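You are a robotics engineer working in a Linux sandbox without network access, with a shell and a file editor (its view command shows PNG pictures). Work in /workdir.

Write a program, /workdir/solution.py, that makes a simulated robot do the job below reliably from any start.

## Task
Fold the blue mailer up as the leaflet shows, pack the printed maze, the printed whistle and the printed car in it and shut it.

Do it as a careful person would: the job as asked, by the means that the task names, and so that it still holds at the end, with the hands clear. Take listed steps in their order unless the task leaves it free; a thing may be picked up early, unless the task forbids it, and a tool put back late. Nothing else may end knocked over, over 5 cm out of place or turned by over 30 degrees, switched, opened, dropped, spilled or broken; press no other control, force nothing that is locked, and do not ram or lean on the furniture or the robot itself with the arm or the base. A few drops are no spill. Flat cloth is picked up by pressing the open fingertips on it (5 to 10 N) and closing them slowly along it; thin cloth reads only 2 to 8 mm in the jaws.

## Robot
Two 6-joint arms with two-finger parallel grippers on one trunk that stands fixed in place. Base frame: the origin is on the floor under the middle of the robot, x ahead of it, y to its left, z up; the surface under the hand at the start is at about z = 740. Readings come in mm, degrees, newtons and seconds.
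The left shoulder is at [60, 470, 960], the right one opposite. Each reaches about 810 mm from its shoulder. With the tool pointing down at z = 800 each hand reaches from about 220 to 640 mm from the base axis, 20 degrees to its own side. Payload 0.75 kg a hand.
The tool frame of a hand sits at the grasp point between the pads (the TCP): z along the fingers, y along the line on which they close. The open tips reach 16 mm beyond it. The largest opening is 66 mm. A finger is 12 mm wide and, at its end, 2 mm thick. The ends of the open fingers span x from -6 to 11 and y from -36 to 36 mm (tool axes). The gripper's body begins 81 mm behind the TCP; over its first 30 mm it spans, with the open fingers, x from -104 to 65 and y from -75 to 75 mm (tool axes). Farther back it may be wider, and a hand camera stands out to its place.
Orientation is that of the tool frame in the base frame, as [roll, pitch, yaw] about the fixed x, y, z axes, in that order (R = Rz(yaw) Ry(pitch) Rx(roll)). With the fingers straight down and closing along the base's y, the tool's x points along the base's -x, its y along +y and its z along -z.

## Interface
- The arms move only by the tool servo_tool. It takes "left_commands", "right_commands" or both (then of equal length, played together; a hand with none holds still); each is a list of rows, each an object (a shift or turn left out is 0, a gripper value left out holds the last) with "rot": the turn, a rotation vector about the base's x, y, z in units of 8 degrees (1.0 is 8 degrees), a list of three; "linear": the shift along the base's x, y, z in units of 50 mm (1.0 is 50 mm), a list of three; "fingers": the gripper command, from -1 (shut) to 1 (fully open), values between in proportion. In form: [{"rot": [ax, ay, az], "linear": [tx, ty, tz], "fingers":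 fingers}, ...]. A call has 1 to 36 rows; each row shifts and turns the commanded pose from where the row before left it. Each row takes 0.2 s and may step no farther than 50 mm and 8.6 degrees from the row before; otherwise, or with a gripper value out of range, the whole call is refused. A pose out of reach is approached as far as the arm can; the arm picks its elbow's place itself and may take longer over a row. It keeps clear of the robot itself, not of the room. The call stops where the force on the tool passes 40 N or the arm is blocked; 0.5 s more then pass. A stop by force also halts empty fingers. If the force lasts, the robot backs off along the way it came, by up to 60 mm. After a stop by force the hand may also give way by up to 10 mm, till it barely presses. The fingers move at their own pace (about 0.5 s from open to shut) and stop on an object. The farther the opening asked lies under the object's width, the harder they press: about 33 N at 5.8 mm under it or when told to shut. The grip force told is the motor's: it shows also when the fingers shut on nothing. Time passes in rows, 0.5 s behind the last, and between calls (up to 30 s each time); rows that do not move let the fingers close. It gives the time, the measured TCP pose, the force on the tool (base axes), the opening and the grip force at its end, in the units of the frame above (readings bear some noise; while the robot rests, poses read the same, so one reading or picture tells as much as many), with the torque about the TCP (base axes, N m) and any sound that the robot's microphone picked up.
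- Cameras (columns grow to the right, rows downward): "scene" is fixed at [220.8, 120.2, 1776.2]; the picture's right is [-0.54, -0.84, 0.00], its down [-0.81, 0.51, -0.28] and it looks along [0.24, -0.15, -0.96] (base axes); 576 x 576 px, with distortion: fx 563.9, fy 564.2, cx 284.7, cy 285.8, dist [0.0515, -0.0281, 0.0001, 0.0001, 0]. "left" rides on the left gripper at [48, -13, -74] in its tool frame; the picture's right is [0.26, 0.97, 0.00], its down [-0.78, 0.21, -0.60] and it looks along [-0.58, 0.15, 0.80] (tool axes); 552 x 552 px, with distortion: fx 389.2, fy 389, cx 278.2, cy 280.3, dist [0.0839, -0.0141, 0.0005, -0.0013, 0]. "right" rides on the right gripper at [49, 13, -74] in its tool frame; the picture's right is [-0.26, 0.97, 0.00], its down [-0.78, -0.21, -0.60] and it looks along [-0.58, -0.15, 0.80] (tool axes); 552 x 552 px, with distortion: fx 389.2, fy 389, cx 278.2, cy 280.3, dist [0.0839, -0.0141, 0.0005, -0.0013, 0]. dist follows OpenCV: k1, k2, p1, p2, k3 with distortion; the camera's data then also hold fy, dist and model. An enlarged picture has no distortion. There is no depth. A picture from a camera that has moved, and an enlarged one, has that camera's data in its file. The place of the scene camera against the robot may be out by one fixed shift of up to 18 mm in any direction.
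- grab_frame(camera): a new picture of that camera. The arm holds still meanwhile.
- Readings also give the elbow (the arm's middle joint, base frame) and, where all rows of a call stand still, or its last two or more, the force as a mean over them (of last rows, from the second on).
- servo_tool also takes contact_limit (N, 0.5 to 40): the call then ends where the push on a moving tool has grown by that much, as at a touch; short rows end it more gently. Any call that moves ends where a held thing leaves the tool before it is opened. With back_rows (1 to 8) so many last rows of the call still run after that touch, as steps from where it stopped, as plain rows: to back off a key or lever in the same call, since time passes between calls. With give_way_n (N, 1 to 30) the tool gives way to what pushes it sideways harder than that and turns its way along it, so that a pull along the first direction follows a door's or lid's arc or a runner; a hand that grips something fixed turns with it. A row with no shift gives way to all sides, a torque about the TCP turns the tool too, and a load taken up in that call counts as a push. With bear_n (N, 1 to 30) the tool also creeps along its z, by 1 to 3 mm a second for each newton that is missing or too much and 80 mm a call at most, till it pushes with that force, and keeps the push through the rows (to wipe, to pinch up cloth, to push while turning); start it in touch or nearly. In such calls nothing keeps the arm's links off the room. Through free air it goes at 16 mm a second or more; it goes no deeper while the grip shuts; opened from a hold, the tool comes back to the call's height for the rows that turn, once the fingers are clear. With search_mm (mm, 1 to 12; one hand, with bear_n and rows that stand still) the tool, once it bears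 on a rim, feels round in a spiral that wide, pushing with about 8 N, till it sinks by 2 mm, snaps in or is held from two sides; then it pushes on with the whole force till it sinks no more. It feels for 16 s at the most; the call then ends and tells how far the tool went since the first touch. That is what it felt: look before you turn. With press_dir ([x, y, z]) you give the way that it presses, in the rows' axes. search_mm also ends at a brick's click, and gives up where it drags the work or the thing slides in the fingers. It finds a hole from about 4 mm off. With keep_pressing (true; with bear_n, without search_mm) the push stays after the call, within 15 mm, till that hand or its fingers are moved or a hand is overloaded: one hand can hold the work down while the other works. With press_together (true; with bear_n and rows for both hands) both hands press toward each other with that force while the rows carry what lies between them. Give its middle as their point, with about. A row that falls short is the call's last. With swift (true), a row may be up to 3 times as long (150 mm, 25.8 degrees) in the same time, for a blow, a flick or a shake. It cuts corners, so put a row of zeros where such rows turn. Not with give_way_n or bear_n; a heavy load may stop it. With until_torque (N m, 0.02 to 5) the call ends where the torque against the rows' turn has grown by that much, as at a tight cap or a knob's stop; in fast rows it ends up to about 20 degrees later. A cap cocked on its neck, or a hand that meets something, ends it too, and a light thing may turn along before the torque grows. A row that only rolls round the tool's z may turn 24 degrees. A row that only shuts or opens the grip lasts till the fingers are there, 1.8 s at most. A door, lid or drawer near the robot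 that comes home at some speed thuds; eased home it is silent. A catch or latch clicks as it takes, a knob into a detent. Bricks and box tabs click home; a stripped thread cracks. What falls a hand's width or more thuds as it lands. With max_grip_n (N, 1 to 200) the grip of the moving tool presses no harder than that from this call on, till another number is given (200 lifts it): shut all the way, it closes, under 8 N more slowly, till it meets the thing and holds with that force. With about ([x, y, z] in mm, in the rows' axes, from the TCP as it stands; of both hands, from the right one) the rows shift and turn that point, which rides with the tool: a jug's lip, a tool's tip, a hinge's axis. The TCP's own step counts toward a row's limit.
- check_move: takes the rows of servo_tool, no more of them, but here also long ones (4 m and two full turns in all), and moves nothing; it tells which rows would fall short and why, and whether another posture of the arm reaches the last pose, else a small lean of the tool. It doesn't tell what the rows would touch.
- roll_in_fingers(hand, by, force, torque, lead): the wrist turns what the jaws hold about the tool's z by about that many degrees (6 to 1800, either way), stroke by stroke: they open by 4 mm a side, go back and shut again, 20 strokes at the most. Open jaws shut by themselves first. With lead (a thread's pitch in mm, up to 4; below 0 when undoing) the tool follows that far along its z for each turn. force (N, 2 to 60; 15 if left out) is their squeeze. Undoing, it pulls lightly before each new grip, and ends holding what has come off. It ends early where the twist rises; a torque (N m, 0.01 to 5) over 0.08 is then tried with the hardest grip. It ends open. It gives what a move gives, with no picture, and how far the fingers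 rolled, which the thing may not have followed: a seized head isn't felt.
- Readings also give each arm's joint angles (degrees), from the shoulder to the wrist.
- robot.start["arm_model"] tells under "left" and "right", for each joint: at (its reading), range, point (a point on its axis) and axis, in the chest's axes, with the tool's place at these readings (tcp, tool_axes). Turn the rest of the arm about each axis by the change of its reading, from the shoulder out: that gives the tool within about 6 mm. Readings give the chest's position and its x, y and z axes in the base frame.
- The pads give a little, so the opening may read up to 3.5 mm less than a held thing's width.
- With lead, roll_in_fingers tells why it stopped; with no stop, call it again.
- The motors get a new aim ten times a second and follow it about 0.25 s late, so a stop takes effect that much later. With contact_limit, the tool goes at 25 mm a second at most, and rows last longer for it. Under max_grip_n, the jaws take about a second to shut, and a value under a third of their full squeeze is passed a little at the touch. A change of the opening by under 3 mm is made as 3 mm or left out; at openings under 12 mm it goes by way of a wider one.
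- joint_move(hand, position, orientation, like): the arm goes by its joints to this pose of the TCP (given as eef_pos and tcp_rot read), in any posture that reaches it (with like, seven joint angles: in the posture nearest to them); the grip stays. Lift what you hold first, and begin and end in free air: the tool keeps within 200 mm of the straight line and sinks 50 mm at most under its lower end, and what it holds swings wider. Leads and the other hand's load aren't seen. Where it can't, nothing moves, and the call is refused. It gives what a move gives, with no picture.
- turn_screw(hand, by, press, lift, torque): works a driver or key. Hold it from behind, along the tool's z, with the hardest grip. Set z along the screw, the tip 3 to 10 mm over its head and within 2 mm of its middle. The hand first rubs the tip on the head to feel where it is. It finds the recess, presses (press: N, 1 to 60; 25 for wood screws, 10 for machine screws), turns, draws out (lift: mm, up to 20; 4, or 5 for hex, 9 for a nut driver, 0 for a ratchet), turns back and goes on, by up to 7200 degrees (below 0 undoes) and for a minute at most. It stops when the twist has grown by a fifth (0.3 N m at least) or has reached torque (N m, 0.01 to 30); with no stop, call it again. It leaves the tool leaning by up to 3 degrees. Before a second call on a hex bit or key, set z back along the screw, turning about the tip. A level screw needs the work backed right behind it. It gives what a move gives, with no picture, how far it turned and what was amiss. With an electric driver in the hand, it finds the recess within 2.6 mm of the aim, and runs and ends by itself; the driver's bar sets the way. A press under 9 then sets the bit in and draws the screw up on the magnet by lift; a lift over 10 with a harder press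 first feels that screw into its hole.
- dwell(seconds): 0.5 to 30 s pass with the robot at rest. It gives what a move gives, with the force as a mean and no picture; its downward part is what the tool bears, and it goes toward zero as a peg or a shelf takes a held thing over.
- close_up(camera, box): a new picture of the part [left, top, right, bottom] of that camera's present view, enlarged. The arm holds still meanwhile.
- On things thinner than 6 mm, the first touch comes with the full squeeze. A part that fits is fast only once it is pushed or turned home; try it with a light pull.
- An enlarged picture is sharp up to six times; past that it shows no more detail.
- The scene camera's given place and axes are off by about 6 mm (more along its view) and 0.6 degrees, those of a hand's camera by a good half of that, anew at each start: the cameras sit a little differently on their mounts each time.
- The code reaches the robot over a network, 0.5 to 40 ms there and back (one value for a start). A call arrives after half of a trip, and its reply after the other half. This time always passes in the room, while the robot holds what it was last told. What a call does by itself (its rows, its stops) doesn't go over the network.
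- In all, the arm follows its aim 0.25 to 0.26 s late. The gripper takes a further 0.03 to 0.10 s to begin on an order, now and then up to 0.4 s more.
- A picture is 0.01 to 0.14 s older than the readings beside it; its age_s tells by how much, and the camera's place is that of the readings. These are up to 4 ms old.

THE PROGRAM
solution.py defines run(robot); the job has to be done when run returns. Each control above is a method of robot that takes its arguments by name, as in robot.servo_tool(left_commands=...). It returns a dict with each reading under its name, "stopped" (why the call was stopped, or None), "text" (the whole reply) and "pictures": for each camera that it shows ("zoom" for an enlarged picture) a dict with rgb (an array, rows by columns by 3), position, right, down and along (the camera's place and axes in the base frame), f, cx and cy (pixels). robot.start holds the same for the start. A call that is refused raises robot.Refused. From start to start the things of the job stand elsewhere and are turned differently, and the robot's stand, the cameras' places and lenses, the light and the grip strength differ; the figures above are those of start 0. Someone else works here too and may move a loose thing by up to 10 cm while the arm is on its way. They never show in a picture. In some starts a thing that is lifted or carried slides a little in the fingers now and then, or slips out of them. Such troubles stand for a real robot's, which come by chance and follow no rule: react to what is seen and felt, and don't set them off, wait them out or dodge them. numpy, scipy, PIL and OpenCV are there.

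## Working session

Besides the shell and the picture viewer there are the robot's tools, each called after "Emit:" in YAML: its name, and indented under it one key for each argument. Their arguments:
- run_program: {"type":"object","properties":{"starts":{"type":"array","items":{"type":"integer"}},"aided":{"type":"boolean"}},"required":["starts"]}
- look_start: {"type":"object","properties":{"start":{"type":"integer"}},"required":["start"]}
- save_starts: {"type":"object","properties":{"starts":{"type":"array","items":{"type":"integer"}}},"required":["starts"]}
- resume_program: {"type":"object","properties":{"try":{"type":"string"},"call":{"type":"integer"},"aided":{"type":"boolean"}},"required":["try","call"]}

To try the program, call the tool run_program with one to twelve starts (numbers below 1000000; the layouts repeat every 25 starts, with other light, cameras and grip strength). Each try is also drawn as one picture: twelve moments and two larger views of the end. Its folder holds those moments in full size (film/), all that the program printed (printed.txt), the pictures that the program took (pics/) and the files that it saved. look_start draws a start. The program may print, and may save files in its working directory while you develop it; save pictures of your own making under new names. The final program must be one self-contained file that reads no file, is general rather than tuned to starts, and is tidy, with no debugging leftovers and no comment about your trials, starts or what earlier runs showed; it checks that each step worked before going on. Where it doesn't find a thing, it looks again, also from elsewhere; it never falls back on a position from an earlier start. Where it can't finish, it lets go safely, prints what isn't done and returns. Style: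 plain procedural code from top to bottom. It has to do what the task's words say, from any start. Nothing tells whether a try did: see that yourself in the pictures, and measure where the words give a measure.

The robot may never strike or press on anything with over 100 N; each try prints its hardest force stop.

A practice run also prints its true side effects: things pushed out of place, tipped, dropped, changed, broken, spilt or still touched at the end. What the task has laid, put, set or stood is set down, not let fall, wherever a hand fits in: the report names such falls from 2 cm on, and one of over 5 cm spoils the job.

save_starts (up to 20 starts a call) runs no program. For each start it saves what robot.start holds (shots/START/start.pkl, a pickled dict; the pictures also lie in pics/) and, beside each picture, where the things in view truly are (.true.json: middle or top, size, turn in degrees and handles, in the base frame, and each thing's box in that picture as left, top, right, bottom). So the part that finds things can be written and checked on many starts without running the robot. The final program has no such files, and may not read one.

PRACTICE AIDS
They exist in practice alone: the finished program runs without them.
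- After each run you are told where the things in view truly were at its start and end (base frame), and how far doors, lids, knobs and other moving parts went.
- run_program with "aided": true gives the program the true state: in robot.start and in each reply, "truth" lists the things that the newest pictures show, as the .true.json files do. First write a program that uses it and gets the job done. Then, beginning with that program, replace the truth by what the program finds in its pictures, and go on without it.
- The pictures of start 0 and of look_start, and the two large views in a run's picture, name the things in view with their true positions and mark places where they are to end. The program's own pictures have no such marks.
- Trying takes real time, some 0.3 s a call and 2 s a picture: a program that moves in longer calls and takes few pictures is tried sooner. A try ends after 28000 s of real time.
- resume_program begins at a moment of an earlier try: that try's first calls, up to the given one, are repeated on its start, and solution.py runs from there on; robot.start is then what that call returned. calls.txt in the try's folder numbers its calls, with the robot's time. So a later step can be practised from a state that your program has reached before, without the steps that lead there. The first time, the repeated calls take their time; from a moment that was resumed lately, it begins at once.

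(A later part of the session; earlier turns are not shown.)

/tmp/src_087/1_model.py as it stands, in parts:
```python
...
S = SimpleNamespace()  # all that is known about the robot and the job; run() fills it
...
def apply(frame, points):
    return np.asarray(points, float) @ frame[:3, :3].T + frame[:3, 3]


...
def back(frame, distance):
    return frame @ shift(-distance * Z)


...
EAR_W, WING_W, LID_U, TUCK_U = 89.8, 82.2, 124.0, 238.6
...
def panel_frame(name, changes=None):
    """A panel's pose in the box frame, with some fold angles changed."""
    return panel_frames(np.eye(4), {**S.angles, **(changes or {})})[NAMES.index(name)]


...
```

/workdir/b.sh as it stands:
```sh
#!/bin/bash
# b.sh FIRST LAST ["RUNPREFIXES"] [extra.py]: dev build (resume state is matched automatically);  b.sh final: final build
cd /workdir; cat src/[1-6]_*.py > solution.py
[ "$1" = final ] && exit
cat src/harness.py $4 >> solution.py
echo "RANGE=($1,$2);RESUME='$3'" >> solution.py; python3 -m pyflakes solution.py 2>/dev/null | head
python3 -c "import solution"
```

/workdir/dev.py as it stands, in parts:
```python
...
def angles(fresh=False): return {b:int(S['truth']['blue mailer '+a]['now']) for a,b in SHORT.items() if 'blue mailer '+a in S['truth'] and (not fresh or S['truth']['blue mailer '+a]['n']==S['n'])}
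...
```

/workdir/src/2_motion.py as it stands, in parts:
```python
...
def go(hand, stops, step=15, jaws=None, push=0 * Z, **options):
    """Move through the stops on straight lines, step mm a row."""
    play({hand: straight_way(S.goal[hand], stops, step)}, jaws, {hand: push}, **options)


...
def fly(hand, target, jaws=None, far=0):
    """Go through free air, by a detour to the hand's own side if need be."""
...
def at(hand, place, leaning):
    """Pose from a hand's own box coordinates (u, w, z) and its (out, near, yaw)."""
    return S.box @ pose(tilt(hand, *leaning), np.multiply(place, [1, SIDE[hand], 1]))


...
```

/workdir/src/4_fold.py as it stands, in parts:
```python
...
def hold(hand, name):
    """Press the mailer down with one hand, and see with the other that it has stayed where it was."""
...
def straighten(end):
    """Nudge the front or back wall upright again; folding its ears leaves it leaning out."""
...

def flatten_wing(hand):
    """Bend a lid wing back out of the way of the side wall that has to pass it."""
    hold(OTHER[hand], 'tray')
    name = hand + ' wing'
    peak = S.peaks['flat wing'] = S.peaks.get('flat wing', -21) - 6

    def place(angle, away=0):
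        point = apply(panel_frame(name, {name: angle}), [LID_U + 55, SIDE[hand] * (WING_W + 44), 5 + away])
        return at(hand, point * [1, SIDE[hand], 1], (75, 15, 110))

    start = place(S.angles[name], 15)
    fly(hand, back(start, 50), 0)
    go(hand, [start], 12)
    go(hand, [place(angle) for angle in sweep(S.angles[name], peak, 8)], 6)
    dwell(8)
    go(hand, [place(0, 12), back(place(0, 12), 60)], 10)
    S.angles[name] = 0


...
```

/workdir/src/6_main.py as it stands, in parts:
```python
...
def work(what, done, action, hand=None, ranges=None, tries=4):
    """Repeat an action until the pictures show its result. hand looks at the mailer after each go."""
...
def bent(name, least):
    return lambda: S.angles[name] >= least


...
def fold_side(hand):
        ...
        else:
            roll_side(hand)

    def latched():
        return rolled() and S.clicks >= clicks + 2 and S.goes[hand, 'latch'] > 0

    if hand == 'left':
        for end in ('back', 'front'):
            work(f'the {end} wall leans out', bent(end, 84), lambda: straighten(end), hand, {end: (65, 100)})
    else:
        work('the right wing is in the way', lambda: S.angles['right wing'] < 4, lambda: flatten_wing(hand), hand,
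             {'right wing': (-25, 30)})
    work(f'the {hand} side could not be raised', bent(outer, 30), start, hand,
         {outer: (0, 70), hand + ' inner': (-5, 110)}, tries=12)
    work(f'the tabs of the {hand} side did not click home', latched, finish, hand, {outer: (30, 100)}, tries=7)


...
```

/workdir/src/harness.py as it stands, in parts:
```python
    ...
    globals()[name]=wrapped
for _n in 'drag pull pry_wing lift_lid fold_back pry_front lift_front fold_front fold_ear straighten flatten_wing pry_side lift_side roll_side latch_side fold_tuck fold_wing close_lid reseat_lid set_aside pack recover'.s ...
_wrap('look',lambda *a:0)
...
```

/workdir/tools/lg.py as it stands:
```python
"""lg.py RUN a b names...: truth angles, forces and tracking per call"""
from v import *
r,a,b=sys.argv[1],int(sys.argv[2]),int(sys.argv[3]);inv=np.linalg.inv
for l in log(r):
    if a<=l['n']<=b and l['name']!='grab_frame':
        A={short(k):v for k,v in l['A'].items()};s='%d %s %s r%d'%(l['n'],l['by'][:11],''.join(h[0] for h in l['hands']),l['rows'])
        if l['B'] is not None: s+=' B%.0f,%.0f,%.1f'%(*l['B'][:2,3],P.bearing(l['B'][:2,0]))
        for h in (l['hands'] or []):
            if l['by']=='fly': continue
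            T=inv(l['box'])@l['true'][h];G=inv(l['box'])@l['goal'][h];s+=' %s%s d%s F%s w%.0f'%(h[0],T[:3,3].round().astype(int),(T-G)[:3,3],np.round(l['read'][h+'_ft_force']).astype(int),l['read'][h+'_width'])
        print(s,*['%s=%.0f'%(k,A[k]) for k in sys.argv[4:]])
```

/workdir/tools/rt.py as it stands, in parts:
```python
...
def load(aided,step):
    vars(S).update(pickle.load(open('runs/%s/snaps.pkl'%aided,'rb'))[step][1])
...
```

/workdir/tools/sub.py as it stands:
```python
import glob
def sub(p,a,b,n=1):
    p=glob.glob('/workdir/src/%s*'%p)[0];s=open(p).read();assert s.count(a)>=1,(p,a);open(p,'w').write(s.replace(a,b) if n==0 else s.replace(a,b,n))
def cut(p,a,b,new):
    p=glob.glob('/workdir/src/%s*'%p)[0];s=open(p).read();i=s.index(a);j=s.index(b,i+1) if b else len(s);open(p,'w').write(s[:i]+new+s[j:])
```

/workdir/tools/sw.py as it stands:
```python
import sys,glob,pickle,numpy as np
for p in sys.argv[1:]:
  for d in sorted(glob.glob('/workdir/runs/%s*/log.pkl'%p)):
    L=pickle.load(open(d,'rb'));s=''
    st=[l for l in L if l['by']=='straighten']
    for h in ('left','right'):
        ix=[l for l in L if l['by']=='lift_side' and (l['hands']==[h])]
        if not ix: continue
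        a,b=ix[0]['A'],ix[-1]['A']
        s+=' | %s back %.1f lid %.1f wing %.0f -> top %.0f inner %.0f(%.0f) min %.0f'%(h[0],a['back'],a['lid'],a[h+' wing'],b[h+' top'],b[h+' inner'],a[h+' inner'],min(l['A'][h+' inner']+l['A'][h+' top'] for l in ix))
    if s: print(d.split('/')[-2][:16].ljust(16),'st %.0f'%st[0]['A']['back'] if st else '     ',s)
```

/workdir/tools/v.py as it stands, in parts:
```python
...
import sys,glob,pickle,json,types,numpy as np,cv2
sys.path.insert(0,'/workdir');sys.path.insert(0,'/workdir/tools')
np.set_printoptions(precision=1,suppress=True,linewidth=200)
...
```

```bash
cd /workdir; python3 tools/sw.py 086 094 095 111 113 10; sed -n '/== step 6/,/== step 9/p' runs/113_start52499/out.txt | head -90
```

```text
086_start25      st 78  | l back 87.4 lid 1.5 wing 1 -> top 1 inner 17(17) min 17 | r back 88.0 lid -1.5 wing -3 -> top 1 inner 18(18) min 18
086_start26      st 80  | l back 87.0 lid 1.4 wing 1 -> top 0 inner 19(20) min 19 | r back 88.0 lid -1.5 wing -4 -> top 1 inner 16(16) min 16
086_start27      st 78  | l back 87.5 lid 1.4 wing 1 -> top 1 inner 18(17) min 17 | r back 88.1 lid -1.5 wing -3 -> top 1 inner 17(17) min 17
086_start29      st 80  | l back 87.3 lid 1.4 wing 1 -> top 3 inner 16(16) min 18 | r back 88.1 lid -1.5 wing -4 -> top 1 inner 14(13) min 14
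086_start31      st 80  | l back 87.9 lid 1.4 wing 1 -> top 5 inner 9(8) min 12 | r back 88.1 lid -1.5 wing -3 -> top 5 inner 8(8) min 12
086_start32      st 80  | l back 88.4 lid 1.4 wing 1 -> top 1 inner 16(16) min 16 | r back 88.2 lid -1.5 wing -3 -> top 1 inner 17(17) min 17
086_start33      st 78  | l back 87.7 lid 1.4 wing 1 -> top 1 inner 15(14) min 15 | r back 88.0 lid -1.5 wing -4 -> top 2 inner 14(13) min 14
086_start34      st 78  | l back 86.5 lid 1.4 wing 1 -> top 1 inner 14(14) min 15 | r back 88.0 lid -1.5 wing -3 -> top 1 inner 16(16) min 17
086_start35      st 80  | l back 87.5 lid 1.4 wing 1 -> top 5 inner 10(10) min 14 | r back 88.2 lid -1.4 wing -4 -> top 4 inner 13(13) min 16
086_start37      st 80  | l back 88.6 lid 1.4 wing 1 -> top 2 inner 13(12) min 13 | r back 88.1 lid -1.5 wing -3 -> top 1 inner 14(14) min 14
086_start38      st 77  | l back 87.2 lid 1.0 wing 1 -> top 4 inner 10(9) min 12 | r back 88.0 lid -1.5 wing -3 -> top 5 inner 8(8) min 12
086_start40      st 78  | l back 87.0 lid 1.5 wing 1 -> top 4 inner 9(9) min 12 | r back 88.0 lid -1.5 wing -3 -> top 4 inner 10(9) min 12
094_start10459   st 78  | l back 87.5 lid 1.4 wing 1 -> top 1 inner 18(18) min 18 | r back 88.2 lid -1.4 wing -3 -> top 1 inner 13(12) min 11
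094_start12561   st 79  | l back 87.4 lid 1.4 wing 1 -> top 1 inner 16(16) min 17 | r back 88.0 lid -1.5 wing -3 -> top 1 inner 15(15) min 15
094_start13612   st 79  | l back 88.5 lid 1.4 wing 1 -> top 2 inner 10(9) min 11 | r back 88.2 lid -1.5 wing -3 -> top 3 inner 12(11) min 13
094_start14663   st 79  | l back 88.3 lid 1.4 wing 1 -> top 1 inner 17(18) min 18 | r back 88.1 lid -1.4 wing -3 -> top 1 inner 15(15) min 15
094_start15714   st 78  | l back 86.7 lid 1.4 wing 1 -> top 1 inner 19(19) min 18 | r back 88.1 lid -1.4 wing -3 -> top 1 inner 17(17) min 17
094_start2051    st 79  | l back 87.3 lid 1.4 wing 1 -> top 5 inner 8(8) min 12 | r back 88.0 lid -1.5 wing -3 -> top 5 inner 8(8) min 11
094_start4153    st 77  | l back 86.0 lid 1.4 wing 1 -> top 1 inner 15(15) min 15 | r back 88.0 lid -1.5 wing -3 -> top 1 inner 16(15) min 16
094_start5204    st 80  | l back 87.3 lid 1.4 wing 1 -> top 1 inner 17(17) min 18 | r back 88.2 lid -1.5 wing -3 -> top 1 inner 16(16) min 16
095_start12561   st 80  | l back 87.5 lid 1.4 wing 1 -> top 1 inner 15(15) min 15 | r back 88.0 lid -1.5 wing -3 -> top 1 inner 15(15) min 16
095_start26      st 81  | l back 87.7 lid 1.4 wing 1 -> top 1 inner 16(16) min 16 | r back 88.3 lid -1.5 wing -3 -> top 1 inner 18(17) min 18
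095_start35      st 81  | l back 88.2 lid 1.4 wing 1 -> top 4 inner 9(8) min 11 | r back 88.2 lid -1.5 wing -3 -> top 4 inner 11(10) min 13
095_start37      st 80  | l back 88.5 lid 1.5 wing 1 -> top 2 inner 12(12) min 13 | r back 88.4 lid -1.4 wing -3 -> top 1 inner 13(13) min 13
095_start40      st 78  | l back 86.7 lid 1.4 wing 1 -> top 4 inner 10(10) min 13 | r back 88.0 lid -1.5 wing -4 -> top 3 inner 9(9) min 11
095_start44      st 78  | l back 87.5 lid 1.4 wing 1 -> top 3 inner 11(11) min 12 | r back 88.2 lid -1.5 wing -3 -> top 2 inner 11(11) min 12
113_start52499   st 83  | l back 92.0 lid 1.5 wing 1 -> top -12 inner 0(16) min -41
100_start24122   st 79  | l back 86.6 lid 1.4 wing 1 -> top 3 inner 11(11) min 12
100_start28326   st 80  | l back 87.4 lid 1.5 wing 1 -> top 4 inner 9(8) min 12
101_start28326          | l back 87.5 lid 1.5 wing 1 -> top 4 inner 10(9) min 13 | r back 88.1 lid -1.4 wing -3 -> top 1 inner 13(12) min 12
102_start28326          | r back 88.0 lid -1.5 wing -3 -> top 1 inner 9(8) min 8
== step 6 call 286 t 632 real 421
286 fold_ear right back
   297 see 0.77 404,-104,1.1 e-4,3,-0.3 back=84 earBR=91 wingR=26(-1)
297 fold_ear right front
   307 see 0.87 403,-103,1.2 e-4,4,-0.1 front=83 earFR=93 wingR=26(-0)
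== step 7 call 307 t 718 real 483
307 fold_ear left back
   320 see 0.89 401,-106,1.2 e-7,1,-0.0 wingR=26(-0)
   330 see 0.67 403,-102,1.2 e-4,5,0.0 earBL=90 wingR=26(-0)
330 fold_ear left front
   341 see 0.89 403,-105,1.4 e-5,3,0.2 earFL=89 wingR=26(-0)
== step 8 call 341 t 836 real 561
341 straighten back
   350 see 0.90 404,-104,1.2 e-4,3,-0.0 back=93 wingR=26(-0)
350 straighten front
   358 see 0.84 404,-103,1.4 e-4,4,0.2 front=90 wingR=26(-0)
358 pry_side left
   371 see 0.89 403,-105,1.0 e-5,2,-0.1 innerL=15 wingR=26(-0)
371 lift_side left
    close 376 lift_side l.rail/innerL=3
   383 see 0.82 402,-104,0.5 e-6,4,-0.5 outerL=47 topL=0(-12) innerL=-9(0) wingR=25(-0)
383 roll_side left
    close 386 roll_side l.cube/wingL=0
    386 STOP stopped in row 12 (right hand): the force on the tool passed its limit at 40 N (the readings are from after the stop); the commanded pose is now the measured one ['wrapped', 'roll_side']
    SETBACK 386 roll_side stopped in row 12 (right hand): the force on the tool passed its limit at 40 N (the readings are from after the stop); the commanded pose is now the measured one
386 recover
   397 see 0.79 413,-64,-3.9 e-5,3,0.3 front=88 back=90(87) outerL=32(39) topL=0(-18) innerL=-10(-2) earFR=93(76) wingR=25(-0)
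397 pull
   408 see 0.76 393,-100,0.3 e-6,3,0.3 front=86 outerL=33(29) topL=0(-18) innerL=-11(-2) earFR=92(76) wingR=27(-0)
408 roll_side left
   419 see 0.85 395,-99,-0.0 e-4,4,0.0 outerL=36(39) topL=-0(-18) innerL=-14(-2) earFR=92(76) wingR=27(-0)
   445 see 0.81 396,-100,0.1 e-3,3,0.1 front=90 outerL=28 topL=83(-18) innerL=99(-2) earFR=92(76) wingR=27(-0)
445 roll_side left
   471 see 0.81 395,-101,-0.4 e-5,2,-0.1 back=85 outerL=24 topL=83(-18) innerL=100(-2) earFR=91(76) wingR=27(-0)
471 roll_side left
   497 see 0.79 395,-101,-0.3 e-4,3,0.0 outerL=28(22) topL=84(-18) innerL=100(-2) earFR=90(76) wingR=27(-0)
497 roll_side left
   523 see 0.78 395,-101,-0.2 e-4,3,0.2 outerL=26(22) topL=83(-19) innerL=99(-2) earFR=90(76) wingR=27(-0)
523 roll_side left
   549 see 0.79 395,-101,-0.5 e-4,3,-0.1 outerL=29(21) topL=84(-17) innerL=100(-2) earFR=89(76) wingR=27(-0)
549 roll_side left
   575 see 0.77 396,-101,-0.9 e-4,3,-0.2 outerL=32(21) topL=84(-18) innerL=100(-2) earFL=87 earFR=89(76) wingR=27(-0)
GIVEUP the tabs of the left side did not click home
```

```bash
cd /workdir; cat src/2_motion.py
```

```text
# ---------------------------------------------------------------- arms

UPPER_ARM, ELBOW_BEND, FOREARM, WRIST_TO_TIP, TCP_TO_TIP = 305.94, 11.31, 300.0, 216.0, 16.0
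JOINT_LOW = np.array([-175, -104, 2, -175, 12, -175])  # the wrist stays bent one way, clear of its singularity
JOINT_HIGH = np.array([175, 70, 178, 175, 126, 175])
JOINT_PLAY = np.array([0.2, 0.62, 0.38, 0.2, 0.3, 0.27])  # degrees by which friction holds an unloaded joint back
JOINT_SAG = np.array([0, 0.18, 0.08, 0.55, 0, 0])  # degrees for each N m of the arm's weight
JOINT_STIFFNESS = np.array([1.9, 4.2, 4.0, 0.6, 1.3, 0.3])  # N m for each degree


def shoulder(hand):
    return np.array([60, 470.0 * SIDE[hand], 960])


def chain(hand, q):
    """Pose of the fingertips, and the points and axes of the six joints."""
    s, base = SIDE[hand], shoulder(hand)
    waist = turn(-s * q[0] * Z)
    elbow = base + UPPER_ARM * (waist @ turn((q[1] + ELBOW_BEND) * V))[:, 2]
    forearm = waist @ turn((q[1] + q[2]) * V)
    wrist = elbow + FOREARM * forearm[:, 2]
    rolled = forearm @ turn(-s * q[3] * Z)
    tool = rolled @ turn(q[4] * V) @ turn(-s * q[5] * Z)
    return (pose(tool, wrist + WRIST_TO_TIP * tool[:, 2]), np.array([base, base, elbow, wrist, wrist, wrist]),
            np.array([-s * Z, waist[:, 1], waist[:, 1], -s * forearm[:, 2], rolled[:, 1], -s * tool[:, 2]]))


def forward(hand, q):
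    return chain(hand, q)[0]


def inverse(hand, tips):
    """Joint angles for a pose of the fingertips, or for the nearest that the arm stretches to."""
    s = SIDE[hand]
    wrist = tips[:3, 3] - WRIST_TO_TIP * tips[:3, 2] - shoulder(hand)
    reach = np.clip(norm(wrist), 20, UPPER_ARM + FOREARM - 0.5)
    at_shoulder = np.degrees(np.arccos((UPPER_ARM ** 2 + reach ** 2 - FOREARM ** 2) / (2 * UPPER_ARM * reach)))
    at_wrist = np.degrees(np.arccos((FOREARM ** 2 + reach ** 2 - UPPER_ARM ** 2) / (2 * FOREARM * reach)))
    slope = bearing([wrist[2], norm(wrist[:2])])
    rest = (turn(bearing(wrist) * Z) @ turn((slope + at_wrist) * V)).T @ tips[:3, :3]
    return np.array([-s * bearing(wrist), slope - at_shoulder - ELBOW_BEND, at_wrist + at_shoulder + ELBOW_BEND,
                     -s * bearing(rest[:2, 2]), bearing([rest[2, 2], norm(rest[:2, 2])]),
                     -s * bearing([-rest[2, 0], rest[2, 1]])])


def reachable(hand, tips, margin=0):
    q = inverse(hand, tips)
    stretch = norm(tips[:3, 3] - WRIST_TO_TIP * tips[:3, 2] - shoulder(hand))
    return (stretch < UPPER_ARM + FOREARM - 0.5 - margin
            and (q > JOINT_LOW + margin).all() and (q < JOINT_HIGH - margin).all())


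def give(hand, q, push):
    """How far each joint yields to the arm's weight and to pushing with the fingertips."""
    tips, points, spin = chain(hand, q)
    weight = np.cross(spin, apply(tips, -106 * Z) - points)[:, 2]
    weight[1] += np.cross(spin[1], points[2] + points[3] / 2 - 1.5 * points[1])[2]
    weight[2] += np.cross(spin[2], (points[3] - points[2]) / 2)[2]
    return (JOINT_SAG * 8.83 * weight + np.cross(spin, tips[:3, 3] - points) @ push / JOINT_STIFFNESS) / 1000


def read_pose(hand):
    rotation = Rotation.from_euler('xyz', S.reading[hand + '_tcp_rot'], degrees=True).as_matrix()
    return back(pose(rotation, S.reading[hand + '_eef_pos']), -TCP_TO_TIP)


def true_pose(hand):
    """Where the fingertips are, going by the readings and the calibrated joint offsets."""
    return forward(hand, inverse(hand, read_pose(hand)) + S.offsets[hand])


def opening(hand):
    return S.reading[hand + '_width']


def call(control, **arguments):
    try:
        reply = getattr(S.robot, control)(**arguments)
    except S.robot.Refused as refusal:
        raise Setback(str(refusal))
    if 'left_eef_pos' in reply:
        S.reading = {key: value for key, value in reply.items() if key != 'pictures'}
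    S.clicks += str(reply.get('heard', '')).count('click')
    return reply


def dwell(seconds):
    call('dwell', seconds=seconds)


def jump(hand, tips):
    """Go by the robot's own planner; this also makes the commanded pose known."""
    q = inverse(hand, tips) - S.offsets[hand]
    tcp = back(forward(hand, q), TCP_TO_TIP)
    call('joint_move', hand=hand, position=tcp[:3, 3].tolist(), like=np.insert(q, 2, 0).tolist(),
         orientation=Rotation.from_matrix(tcp[:3, :3]).as_euler('xyz', degrees=True).tolist())
    S.command[hand], S.goal[hand], S.drift[hand], S.trail[hand] = tcp, true_pose(hand), np.zeros(6), []
    S.unsure.discard(hand)


def straight_way(start, stops, step):
    """Poses on straight lines through the stops, no more than step mm apart."""
    way = []
    for stop in stops:
        distance, angle = gap(start, stop)
        count = max(1, int(np.ceil(max(distance / step, angle / 6) - 1e-3)))
        way += [blend(start, stop, (i + 1) / count) for i in range(count)]
        start = stop
    return way


def joint_way(hand, start, stops):
    """Poses through the stops along which the joints turn evenly."""
    way, q = [], inverse(hand, start)
    for stop in stops:
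        change = inverse(hand, stop) - q
        poses = [forward(hand, q + share * change) for share in np.linspace(0, 1, 9)]
        distance, angle = 8 * np.max([gap(a, b) for a, b in zip(poses, poses[1:])], 0)
        count = int(max(distance / 35, angle / 7, abs(change).max() / 10)) + 1
        way += [forward(hand, q + (i + 1) / count * change) for i in range(count)]
        q = q + change
    return way


def servo_rows(hand, way, widths, push):
    """Rows that make the soft arm follow the way; each aims ahead by what the joints will yield."""
    rows, q = [], inverse(hand, S.goal[hand])
    for tips, width in zip(way, widths):
        q, before = inverse(hand, tips), q
        S.drift[hand] = np.clip(S.drift[hand] + (q - before) / 0.08, -1, 1)
        S.push[hand] = push(tips) if callable(push) else push
        friction = (JOINT_PLAY + 0.45 * abs(give(hand, q, 0 * Z))) * S.drift[hand]
        aim = q - S.offsets[hand] + friction + give(hand, q, S.push[hand])
        last, command = S.command[hand], back(forward(hand, aim), TCP_TO_TIP)
        distance, angle = gap(last, command)
        command = blend(last, command, 1 / max(1, distance / 49, angle / 8.4))
        rows.append({'linear': ((command[:3, 3] - last[:3, 3]) / 50).tolist(),
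                     'rot': (turn_vector(command[:3, :3] @ last[:3, :3].T) / 8).tolist()})
        if width is not None:
            rows[-1]['fingers'] = float(2 * width / OPEN - 1)
        S.command[hand], S.goal[hand] = command, tips
        S.trail[hand].append(tips)
    return rows


def play(ways, jaws=None, pushes=None, **options):
    """Run one pose a row with one hand or both. jaws: the opening, one for all rows or one for each."""
    for hand, way in ways.items():
        if not all(reachable(hand, tips) for tips in way):
            raise Setback('out of reach')
    count, pushes = max(len(way) for way in ways.values()), dict(pushes or {})
    ways = {hand: way + way[-1:] * (count - len(way)) for hand, way in ways.items()}
    widths = jaws if isinstance(jaws, list) else [jaws] * count
    working, first = list(ways), 0
    while first < count:
        part = slice(first, first + 36)
        rows = {hand + '_commands': servo_rows(hand, way[part], widths[part] if hand in working else [None] * 36,
                                               pushes.get(hand, 0 * Z)) for hand, way in ways.items()}
        stopped = call('servo_tool', **rows, **options)['stopped']
        if not stopped:
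            first += 36
            continue
        for hand in SIDE:  # a stop drops the commands of both hands
            q = inverse(hand, read_pose(hand))
            S.command[hand] = back(forward(hand, q + 0.75 * give(hand, q, 0 * Z)), TCP_TO_TIP)
            S.unsure.add(hand)
        row = re.search(r'row (\d+).*left the tool', stopped)
        if not row:
            S.goal = {hand: true_pose(hand) for hand in SIDE}
            raise Setback(stopped)
        first = min(first + int(row.group(1)), count - 1)  # card slipping between the fingers is no reason to halt
        for hand in set(SIDE) - set(ways):
            ways[hand], pushes[hand] = [S.goal[hand]] * count, S.push.get(hand, 0 * Z)


def go(hand, stops, step=15, jaws=None, push=0 * Z, **options):
    """Move through the stops on straight lines, step mm a row."""
    play({hand: straight_way(S.goal[hand], stops, step)}, jaws, {hand: push}, **options)


def stay(hand, rows=2, **options):
    go(hand, [S.goal[hand]] * rows, **options)


def held_back(hand, direction):
    """How far the hand has stayed behind its goal along a direction, as when it touches something."""
    return (S.goal[hand][:3, 3] - true_pose(hand)[:3, 3]) @ direction


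# ---------------------------------------------------------------- free ways

def loft(sections, step):
    """Surface points of a body given by sections (distance behind the fingertips, x from, x to, y from, y to)."""
    points = []
    for a, b in zip(sections, sections[1:]):
        layers = np.linspace(a, b, int((b[0] - a[0]) / step) + 2)
        for number, (depth, x0, x1, y0, y1) in enumerate(layers):
            points += [(x, y, -depth) for x in np.linspace(x0, x1, int((x1 - x0) / step) + 2)
                       for y in np.linspace(y0, y1, int((y1 - y0) / step) + 2)
                       if number in (0, len(layers) - 1) or x in (x0, x1) or y in (y0, y1)]
    return np.array(points)


def block(near, far, *section):
    return loft([(near, *section), (far, *section)], 10)


FINGER = loft([(0, -5, 6, 0, 2), (50, -24, 15, 5, 24), (72, -32, 25, 7, 26.5), (90, -25, 20, 5, 27)], 6)
HAND_BODY = np.r_[block(90, 118, -22, 18, -77, 77), block(118, 216, -30, 28, -32, 32),
                  block(110, 157, -120, -65, -25, 25), block(118, 150, -65, -22, -20, 20)]
HAND_CAMERA = np.r_[block(84, 110, 37, 61, -12, 12), block(98, 108, 18, 37, -4, 4)]
TUBE = np.array([(30 * cos(a), 30 * sin(a), length) for a in range(0, 360, 36) for length in range(-25, 300, 20)])
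CLUTTER_TOP = TABLE + 22
TRUNK_FRONT, TRUNK_MIDDLE, TRUNK_HALF = 175, 860, 30
LEAFLET_X = 615


def arm_cloud(hand, tips, width):
    """Points all over a hand and its forearm; without the fingers if width is None."""
    finger = FINGER[:0] if width is None else FINGER + width / 2 * V
    points = chain(hand, inverse(hand, tips))[1]
    return np.r_[apply(tips, np.r_[finger, finger * [1, -1, 1], HAND_BODY, HAND_CAMERA - 13 * SIDE[hand] * V]),
                 apply(pose(axes(points[2] - points[3], V + Z), points[3]), TUBE)]


def obstacles(hand):
    other = OTHER[hand]
    return cKDTree(np.r_[card_cloud(), arm_cloud(other, S.goal[other], opening(other))])


def clearance(hand, tips, width, tree, far=0):
    """Room between the arm and the mailer, the other arm, the trunk, the leaflet and the things on the table.

    far: the x of a toy that the hand is after; the table is known to be free that far out.
    """
    if not reachable(hand, tips):
        return -100
    points = arm_cloud(hand, tips, width)
    x, z = points[:, 0], points[:, 2]
    trunk = np.hypot(np.maximum(x - TRUNK_FRONT, 0), np.maximum(abs(z - TRUNK_MIDDLE) - TRUNK_HALF, 0))
    leaflet = max(LEAFLET_X, far + 40) - x + (z - TABLE) / 5
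    nearest = tree.query(points, distance_upper_bound=40)[0]
    return min(nearest.min(), trunk.min(), leaflet.min(), z.min() - CLUTTER_TOP, 40)


DETOURS = [(0, 0, 0), (0, 60, 40), (-50, 60, 60), (0, 130, 70), (-50, 140, 100), (0, 200, 100), (-100, 260, 60)]


def fly(hand, target, jaws=None, far=0):
    """Go through free air, by a detour to the hand's own side if need be."""
    tree, start = obstacles(hand), S.goal[hand]
    width = max(opening(hand), jaws or 0)
    wanted = min(24, *(clearance(hand, tips, width, tree, far) - 2 for tips in (start, target)))
    detours = [shift(np.multiply(detour, [1, SIDE[hand], 1])) for detour in DETOURS]
    best, best_way = min(5, max(wanted - 4, -10)), None
    for i, j in sorted(np.ndindex(len(detours), len(detours)), key=sum):
        stops = [detours[i] @ start] * (i > 0) + [detours[j] @ target] * (j > 0) + [target]
        if not all(reachable(hand, stop) for stop in stops):
            continue
        way, room = joint_way(hand, start, stops), 40
        for tips in way:
            room = min(room, clearance(hand, tips, width, tree, far))
            if room <= best:
                break
        if room > best:
            best, best_way = room, way
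            if room >= wanted:
                break
    if best_way is None:
        raise Setback('no free way')
    play({hand: best_way}, jaws)
    if gap(true_pose(hand), target)[0] > 8:  # the robot has shifted the command to keep clear of itself
        jump(hand, target)
    S.trail[hand] = [target]


def tilt(hand, out, near, yaw):
    """Orientation of a hand that leans to its own side by out and toward the robot by near.

    At yaw 0 its camera faces the robot, at 90 its own side, at 180 the far side of the table.
    """
    s = SIDE[hand]
    return turn([-s * out, -near, 0]) @ axes(-Z, np.array([cos(yaw), -s * sin(yaw), 0]))


def at(hand, place, leaning):
    """Pose from a hand's own box coordinates (u, w, z) and its (out, near, yaw)."""
    return S.box @ pose(tilt(hand, *leaning), np.multiply(place, [1, SIDE[hand], 1]))


def finger_at(tips, side, width=OPEN):
    """The pose that puts the finger on the given side of the hand where the middle of the tips was."""
    return tips @ shift(-np.sign(tips[:3, 1] @ side) * width / 2 * V)


def rest_pose(hand):
    return pose(tilt(hand, 0, 0, 180), [360, 340 * SIDE[hand], 930])


def fly_out(hand, target, jaws=None):
    """Fly to a pose well clear of everything; there the commanded pose is made known again if a stop has lost it."""
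    fly(hand, target, jaws)
    if hand in S.unsure:
        jump(hand, target)


def park(hand):
    if gap(S.goal[hand], rest_pose(hand))[0] > 40 or hand in S.unsure:
        fly_out(hand, rest_pose(hand))


def way_out(hand, tips):
    """From here on, the hand is to leave the work straight to this pose rather than the way it came."""
    S.trail[hand] = [tips, S.goal[hand]]


def retreat(hand):
    """Leave the work back along the way that led into it."""
    trail, S.trail[hand] = S.trail[hand], []
    if len(trail) > 1:
        nearest = int(np.argmin([sum(gap(S.goal[hand], tips)) for tips in trail]))
        go(hand, trail[nearest::-1], 20)
    S.trail[hand] = []
    if S.holder == hand:
        S.holder = None
```

```bash
cd /workdir; cat > tools/bw.py <<'E'
import sys,glob,pickle,numpy as np
for p in sys.argv[1:]:
  for d in sorted(glob.glob('/workdir/runs/%s*/log.pkl'%p)):
    L=pickle.load(open(d,'rb'));s=''
    for by,name in (('fold_back','back'),('fold_front','front')):
        ix=[i for i,l in enumerate(L) if l['by']==by]
        if ix: s+=' %s peak %.0f -> %.1f'%(name,max(L[i]['A'][name] for i in ix),L[min(ix[-1]+2,len(L)-1)]['A'][name])
    st=[i for i,l in enumerate(L) if l['by']=='straighten']
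    if st: s+=' | straighten back '+' '.join('%.1f'%L[i]['A']['back'] for i in st[:4])+' front '+' '.join('%.1f'%L[i]['A']['front'] for i in st[3:])
    V=pickle.load(open(d.replace('log','views'),'rb'))
    if st:
        v=[v for v in V if v['n']>L[st[0]]['n']]
        if v: s+=' seen %.1f'%v[0]['after'][1]['back']
        v=[v for v in V if v['n']<L[st[0]]['n']]
        if v: s+=' (before %.1f)'%v[-1]['after'][1]['back']
    if st: print(d.split('/')[-2][:14].ljust(14),s)
E
python3 tools/bw.py 086 094 095 100 113; cat src/3_vision.py | sed -n '/^def track/,/^def /p;/^def search_angle/,/^def /p;/^def look/,/^def /p'
```

```text
086_start25     back peak 146 -> 104.9 | straighten back 78.1 92.3 87.5 87.5 front 82.7 90.7 89.6 seen 88.0 (before 78.6)
086_start26     back peak 146 -> 104.5 | straighten back 79.7 92.3 87.1 87.1 front 83.9 91.3 89.4 seen 87.3 (before 78.5)
086_start27     back peak 146 -> 104.7 | straighten back 77.5 92.3 87.5 87.5 front 82.2 91.8 89.3 seen 87.9 (before 77.6)
086_start29     back peak 146 -> 104.4 | straighten back 79.7 92.3 87.3 87.3 front 82.6 91.4 89.4 seen 88.0 (before 79.9)
086_start31     back peak 147 -> 104.9 | straighten back 79.9 92.3 88.0 88.0 front 83.1 91.5 89.7 seen 88.4 (before 80.1)
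086_start32     back peak 148 -> 105.6 | straighten back 80.2 92.3 88.4 88.4 front 82.8 91.6 89.1 seen 89.1 (before 80.6)
086_start33     back peak 147 -> 104.9 | straighten back 78.5 92.3 87.7 87.7 front 82.3 92.2 89.5 seen 87.7 (before 78.2)
086_start34     back peak 145 -> 104.0 | straighten back 77.7 92.3 86.6 86.6 front 82.1 92.2 89.0 seen 87.5 (before 77.9)
086_start35     back peak 146 -> 86.7 | straighten back 80.5 92.3 87.6 87.6 front 82.7 90.5 88.9 seen 88.0 (before 80.0)
086_start37     back peak 148 -> 87.6 | straighten back 79.6 92.3 88.7 88.7 front 82.8 91.0 89.8 seen 89.4 (before 80.0)
086_start38     back peak 146 -> 104.9 | straighten back 77.3 92.3 87.2 87.2 front 82.1 91.8 89.0 seen 87.5 (before 77.0)
086_start40     back peak 146 -> 104.7 | straighten back 77.6 92.3 87.1 87.1 front 82.7 92.3 89.7 seen 87.7 (before 77.5)
094_start10459  back peak 147 -> 105.0 | straighten back 78.3 92.3 87.5 87.5 front 82.2 92.3 89.2 seen 88.4 (before 78.5)
094_start12561  back peak 146 -> 105.2 | straighten back 79.2 92.3 87.4 87.4 front 83.3 91.5 89.7 seen 88.3 (before 78.8)
094_start13612  back peak 147 -> 105.6 | straighten back 79.4 92.3 88.6 88.6 front 83.0 91.9 89.5 seen 89.3 (before 80.0)
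094_start14663  back peak 147 -> 106.2 | straighten back 79.2 92.3 88.3 88.3 front 82.2 90.1 89.3 seen 88.9 (before 79.1)
094_start15714  back peak 146 -> 86.1 | straighten back 78.2 92.3 86.7 86.7 front 82.2 91.5 88.5 seen 87.4 (before 78.5)
094_start2051   back peak 146 -> 104.9 | straighten back 79.1 92.3 87.3 87.3 front 82.5 90.9 89.5 seen 88.0 (before 79.1)
094_start4153   back peak 145 -> 103.2 | straighten back 77.0 92.3 86.0 86.0 front 82.5 90.5 90.2 seen 87.3 (before 77.3)
094_start5204   back peak 146 -> 104.9 | straighten back 79.9 92.3 87.4 87.4 front 83.0 91.5 89.5 seen 88.1 (before 79.8)
095_start12561  back peak 147 -> 105.2 | straighten back 79.5 92.3 87.5 87.5 front 82.3 91.0 89.1 seen 88.0 (before 79.2)
095_start26     back peak 147 -> 105.3 | straighten back 80.8 92.3 87.8 87.8 front 83.9 90.5 89.2 seen 88.7 (before 81.0)
095_start35     back peak 147 -> 87.3 | straighten back 81.2 92.3 88.2 88.2 front 83.1 90.0 89.7 seen 88.8 (before 80.9)
095_start37     back peak 148 -> 87.8 | straighten back 79.6 92.3 88.6 88.6 front 83.2 91.3 89.8 seen 89.1 (before 80.0)
095_start40     back peak 146 -> 104.3 | straighten back 77.6 92.3 86.8 86.7 front 82.9 92.3 89.3 seen 87.5 (before 77.6)
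095_start44     back peak 145 -> 104.8 | straighten back 78.1 92.3 87.5 87.5 front 82.5 92.3 89.6 seen 88.2 (before 78.3)
100_start24122  back peak 145 -> 104.3 | straighten back 79.0 92.3 86.6 86.6 front 82.9 91.9 89.5 seen 87.4 (before 79.0)
100_start28326  back peak 146 -> 105.1 | straighten back 79.6 92.3 87.5 87.5 front 83.2 92.3 89.2 seen 88.2 (before 80.1)
113_start52499  back peak 152 -> 109.2 | straighten back 82.6 92.3 92.0 92.0 front 82.9 92.3 89.6 seen 92.9 (before 82.4)
def search_angle(views, box, angles, name, low, high):
    """The fold angle between low and high whose edges fit the pictures best."""
    values = np.arange(low, high + 0.1, 1.25)
    scores = [sum(edge_score(view, visible_edges(view, frames), slack_pixels(view, box, 2.5)) for view in views)
              for frames in (panel_frames(box, {**angles, name: value}) for value in values)]
    return values[np.argmax(scores - 0.07 * abs(values - angles[name]))]


def locate_edges(image, pixels, normals, reach):
def track(views, ranges):
    """Update the box pose and the fold angles. ranges: panels that may have moved much, and between which angles."""
    moved = [n for name in ranges for n in carried_by(name)]
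    steady = [name for name in NAMES if name not in moved]
    for searches in ([(12, 4, 3)], [(120, 32, 8), (9, 4, 3)]):
        box, angles = S.box, dict(S.angles)
        for search in searches:
            box = search_place(views, box, angles, steady, *search)
        for name, (low, high) in ranges.items():
            angles[name] = search_angle(views, box, angles, name, low, high)
        box, angles = refine(views, box, angles)
        share, expected = fit_quality(views, box, angles)
        if share > 0.6 and expected > 30:
            S.box, S.angles = box, angles
            return True
    return False


def view_pose(hand, target, leaning, distance):
def look(hand, ranges=None):
    """See how the mailer stands, with one hand's camera from two places; if in doubt, look from elsewhere too."""
    views = []
    for distance in (300, 400):
        for tips in choose_views(hand, list(ranges or {}), distance):
            fly_out(hand, tips, OPEN)
            views.append(hand_view(hand))
        if track(views, ranges or {}):
            return
    raise Setback('the mailer is not where it was')


# ---------------------------------------------------------------- calibration on the flat blank

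FINGER_LINES = np.array([[(8.5, 1.1, -0.1), (14.5, 14.4, -30.1)], [(6.1, -0.1, -1.6), (-4.9, 0.1, -2.5)],
                         [(-0.5, -0.25, -0.3), (-11.1, 2.7, -30.3)]])  # the outline of a finger near its tip
FINGER_INWARD = np.array([(-1, 0, 0), (0, 1, -1), (1, 1, 0)])
CALIBRATION_VIEWS = [((0, 0, 180), 330), ((25, -15, 235), 250), ((45, 5, 170), 240), ((15, 15, 120), 330),
                     ((50, 0, 90), 260), ((30, 30, 45), 330), ((35, 15, 10), 260), ((10, 20, -10), 240)]


def find_blank():
```

```bash
cd /workdir; python3 - <<'E'
import sys;sys.path.insert(0,'/workdir/tools')
from sub import *
sub('4','''def flatten_wing(hand):
''','''def ease_back():
    """Push a back wall that leans over the floor upright, a little farther at each go: a side has to pass the lid."""
    hold('right', 'tray')
    aim = S.peaks['ease'] = S.peaks.get('ease', 89) - 3

    def place(angle, away=0):
        point = apply(panel_frame('left wing', {'back': angle}), [LID_U + 55, WING_W + 36, 5 + away])
        return at('left', point, (75, 15, 110))

    start = place(S.angles['back'], 20)
    fly('left', back(start, 50), 0)
    go('left', [start], 12)
    go('left', [place(aim)], 4)
    go('left', [start, back(start, 60)], 12)
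    S.angles['back'] = 88


def flatten_wing(hand):
''')
sub('6','''            work(f'the {end} wall leans out', bent(end, 84), lambda: straighten(end), hand, {end: (65, 100)})
''','''            work(f'the {end} wall leans out', bent(end, 84), lambda: straighten(end), hand, {end: (65, 100)})
        work('the back wall leans in', lambda: S.angles['back'] <= 90, ease_back, hand, {'back': (65, 100)})
''')
E
sed -i 's/straighten flatten_wing/straighten ease_back flatten_wing/' src/harness.py
./b.sh 8 13 "113"
```

```text
(no output)
```

Emit:
resume_program:
  try: "113_start52499"
  call: 358
  aided: true

```text
start 52499: the program ran to its end; ended at 1572 s after 304 calls; force stops 0; side effects: none; picture: runs/114_start52499/film.png
truly, at the start (base frame, mm): blue mailer middle [328.0, -103.0, 741.0], turned -77.0 degrees; printed maze middle [382.0, 198.0, 748.0], turned -179.0 degrees; blue mailer inside top [331.0, -103.0, 743.0], turned -77.0 degrees; printed whistle middle [546.0, 121.0, 748.0], turned -108.0 degrees; printed car middle [480.0, 216.0, 749.0], turned 171.0 degrees; transfer tape middle [285.0, 230.0, 750.0], turned -99.0 degrees; blue mailer front wall middle [239.0, -124.0, 741.0], turned to 0.0 degrees (shut 90.0, open 0.0); blue mailer right outer wall middle [356.0, -226.0, 741.0], turned to -0.0 degrees (shut 90.0, open 0.0); blue mailer left inner wall middle [283.0, 88.0, 741.0], turned to 0.0 degrees (shut 90.0, open 0.0); blue mailer back wall middle [417.0, -83.0, 741.0], turned to -0.0 degrees (shut 90.0, open 0.0); blue mailer right front ear middle [266.0, -237.0, 741.0], turned to -0.0 degrees (shut 90.0, open 0.0); blue mailer right wall top middle [364.0, -261.0, 741.0], turned to 0.0 degrees (shut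 90.0, open 0.0); blue mailer left wall top middle [291.0, 54.0, 741.0], turned to 0.0 degrees (shut 90.0, open 0.0); blue mailer right back ear middle [442.0, -196.0, 741.0], turned to 0.0 degrees (shut 90.0, open 0.0); blue mailer left outer wall middle [299.0, 19.0, 741.0], turned to -0.0 degrees (shut 90.0, open 0.0); blue mailer right inner wall middle [372.0, -295.0, 741.0], turned to 0.0 degrees (shut 90.0, open 0.0)
truly, at the end (base frame, mm): blue mailer middle [397.0, -18.0, 741.0], turned -91.0 degrees; printed maze middle [412.0, -14.0, 751.0], turned 177.0 degrees; blue mailer inside top [401.0, -18.0, 743.0], turned -91.0 degrees; printed whistle middle [405.0, 42.0, 751.0], turned 159.0 degrees; printed car middle [411.0, -71.0, 752.0], turned -179.0 degrees; transfer tape middle [285.0, 230.0, 750.0], turned -99.0 degrees; blue mailer right wall top middle [394.0, -108.0, 806.0], turned to 91.2 degrees (shut 90.0, open 0.0); blue mailer right outer wall middle [394.0, -111.0, 774.0], turned to 89.6 degrees (shut 90.0, open 0.0); blue mailer right inner wall middle [395.0, -104.0, 774.0], turned to 88.2 degrees (shut 90.0, open 0.0); blue mailer right lid wing middle [395.0, -97.0, 780.0], turned to 95.8 degrees (shut 90.0, open 0.0); blue mailer left wall top middle [399.0, 72.0, 807.0], turned to 88.6 degrees (shut 90.0, open 0.0); blue mailer left outer wall middle [399.0, 76.0, 774.0], turned to 89.6 degrees (shut 90.0, open 0.0); blue mailer left front ear middle [366.0, 73.0, 773.0], turned to 89.5 degrees (shut 90.0, open 0.0); blue mailer left inner wall middle [399.0, 68.0, 775.0], turned to 90.8 degrees (shut 90.0, open 0.0); blue mailer left lid wing middle [399.0, 61.0, 780.0], turned to 97.3 degrees (shut 90.0, open 0.0); blue mailer lid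 middle [397.0, -18.0, 804.0], turned to 91.2 degrees (shut 90.0, open 0.0)
truly, parts that move: blue mailer front wall turns from 90 (shut) to 0 (open) degrees: 0 at the start, 0 to 149.1 on the way, 89.3 at the end; blue mailer right outer wall turns from 90 (shut) to 0 (open) degrees: -0 at the start, -0.1 to 90.4 on the way, 89.6 at the end; blue mailer left inner wall turns from 90 (shut) to 0 (open) degrees: 0 at the start, 0 to 110.6 on the way, 90.8 at the end; blue mailer back wall turns from 90 (shut) to 0 (open) degrees: -0 at the start, -0.1 to 141.2 on the way, 91.1 at the end; blue mailer right front ear turns from 90 (shut) to 0 (open) degrees: -0 at the start, -30.8 to 156.1 on the way, 89.5 at the end; blue mailer right wall top turns from 90 (shut) to 0 (open) degrees: 0 at the start, 0 to 99.3 on the way, 91.2 at the end; blue mailer left wall top turns from 90 (shut) to 0 (open) degrees: 0 at the start, -0.3 to 95.6 on the way, 88.6 at the end; blue mailer right back ear turns from 90 (shut) to 0 (open) degrees: 0 at the start, -42.9 to 153.4 on the way, 89.5 at the end
ok
```

```bash
cd /workdir; cat runs/114_start52499/out.txt | head -60; python3 tools/sw.py 114; python3 tools/lg.py 114,52499 358 368 back lid wingL
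```

```text
resumed 113_start52499 c358 mismatch 0.2
== step 8 call 358 t 872 real 477
358 ease_back
   366 see 0.92 404,-103,1.0 e-4,4,-0.2 back=82 wingR=26(-0)
366 pry_side left
   379 see 0.88 404,-105,1.4 e-3,3,0.2 innerL=14(17) wingR=26(-0)
379 lift_side left
    close 384 lift_side l.rail/innerL=4
   392 see 0.89 404,-105,1.1 e-4,3,0.0 outerL=49 innerL=13(17) wingR=26(-0)
392 roll_side left
    407 heard click, click
   414 see 0.83 404,-105,1.1 e-4,4,-0.1 back=86(88) outerL=90 topL=82(81) innerL=98 wingR=26(-0)
414 latch_side left
   425 see 0.85 405,-105,1.1 e-3,4,-0.1 topL=82(89) innerL=98(90) wingR=26(-0)
== step 9 call 425 t 1031 real 592
425 flatten_wing right
   438 see 0.84 406,-107,1.6 e-2,2,0.3 topL=82(89) innerL=98(90) wingR=25(-0)
   447 see 0.85 404,-105,1.3 e-4,3,-0.0 lid=0(-2) topL=82(89) innerL=98(90) wingR=-3
447 pry_side right
   460 see 0.93 405,-106,1.8 e-3,3,0.5 topL=81(89) innerL=98(90) innerR=17
460 lift_side right
   472 see 0.91 406,-106,2.1 e-3,2,0.3 topL=82(89) innerL=98(90) outerR=51
472 roll_side right
    478 STOP stopped in row 3 (right hand): the held thing left the tool; the commanded pose is now the measured one ['wrapped', 'roll_side']
    488 heard click, click
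   496 see 0.84 404,-105,1.3 e-3,3,0.0 topL=81(89) innerL=98(90) outerR=88 topR=82(81) innerR=98 earFR=92(90)
496 latch_side right
   507 see 0.84 405,-104,1.2 e-3,4,0.2 topL=81(89) innerL=98(90) topR=82(92) innerR=98(87)
== step 10 call 507 t 1210 real 709
507 pull
   520 see 0.77 394,-16,-0.4 e-4,3,-0.2 topL=80(89) innerL=98(90) topR=83(92) innerR=98(87)
520 pack maze
   523 maze [534. 351.] 117 [47. 48.] [538.0, 349.0, 748.0] -154.0 0
   539 maze [410. -16.] 90 [45. 45.] [413.0, -19.0, 751.0] 180.0 0
539 pack whistle
   541 whistle [381. 352.] -3 [25. 51.] [397.0, 343.0, 748.0] -20.0 0
   557 whistle [413.  39.] 175 [26. 53.] [404.0, 41.0, 751.0] 159.0 0
557 pack car
   559 car [455. 357.] 27 [25. 52.] [459.0, 351.0, 749.0] -154.0 0
   575 car [408. -68.] 180 [23. 51.] [411.0, -72.0, 752.0] -179.0 0
   579 see 0.77 392,-16,-1.4 e-4,3,-0.1 topL=81(89) innerL=98(90) topR=83(92) innerR=98(87)
== step 11 call 579 t 1336 real 770
579 fold_tuck
   590 see 0.79 393,-15,-1.4 e-3,4,-0.1 topL=81(89) innerL=98(90) topR=83(92) innerR=98(87)
   602 see 0.79 394,-16,-1.1 e-2,3,0.2 tuck=62 topL=80(89) innerL=98(90) topR=83(92) innerR=98(87)
602 fold_wing right
    close 605 fold_wing r.cube/wingR=-1
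   612 see 0.77 394,-17,-1.7 e-2,1,-0.4 lid=-1(-4) topL=80(89) innerL=98(91) topR=82(92) innerR=98(88) wingR=97
612 fold_wing left
   625 see 0.78 392,-16,-1.6 e-5,1,-0.1 lid=-1 topL=80(89) innerL=98(91) topR=82(92) innerR=98(88)
    close 628 fold_wing l.cube/wingL=-1
   635 see 0.73 394,-12,-0.9 e-3,6,0.6 lid=-1(-4) topL=80(89) innerL=98(91) wingL=95(98) topR=82(92) innerR=98(88)
== step 12 call 635 t 1489 real 888
635 close_lid
   648 see 0.81 392,-15,-1.1 e-4,3,0.5 lid=-1 topL=79(89) innerL=98(91) topR=83(92) innerR=98(88)
    close 651 close_lid r.rail/tuck=-1
   661 see 0.85 396,-13,-1.1 e-1,4,0.4 back=90 lid=94(91) tuck=86(88) outerL=85(90) topL=79(89) innerL=98(91) topR=83(91) innerR=98(88)
== step 13 call 662 t 1572 real 949
114_start52499          | l back 82.6 lid 1.0 wing 0 -> top 1 inner 17(17) min 17 | r back 88.1 lid -1.5 wing -3 -> top 1 inner 18(18) min 19
359 fly l r24 B408,-107,1.2 back=92 lid=2 wingL=1
360 ease_back l r5 B408,-107,1.2 l[ 31 119 119] d[ 3.7  0.5 -1. ] F[-7  5  4] w0 back=92 lid=2 wingL=1
361 ease_back l r9 B408,-107,1.2 l[ 64 119 120] d[ 2.2  0.9 -1.9] F[-6  5  3] w0 back=83 lid=1 wingL=0
362 ease_back l r8 B408,-107,1.2 l[ 18 176 131] d[ 2.1  0.1 -2.4] F[ 6 -5 -6] w0 back=83 lid=1 wingL=0
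363 fly l r18 B408,-107,1.2 back=83 lid=1 wingL=0
365 fly l r9 B408,-107,1.2 back=83 lid=1 wingL=0
367 fly l r6 B408,-107,1.2 back=83 lid=1 wingL=0
368 pry l r4 B408,-107,1.2 l[-17 205  11] d[ 1.5  1.9 -2. ] F[1 1 3] w66 back=83 lid=1 wingL=0
```

```bash
cd /workdir; python3 - <<'E'
import sys;sys.path.insert(0,'/workdir/tools')
from sub import *
sub('4',"S.peaks.get('ease', 89) - 3","S.peaks.get('ease', 91) - 3")
sub('4',"[LID_U + 55, WING_W + 36, 5 + away]","[LID_U + 55, WING_W + 36, 9 + away]")
sub('4',"start = place(S.angles['back'], 20)","start = place(S.angles['back'], 16)")
E
./b.sh 8 9 "113"
```

```text
(no output)
```

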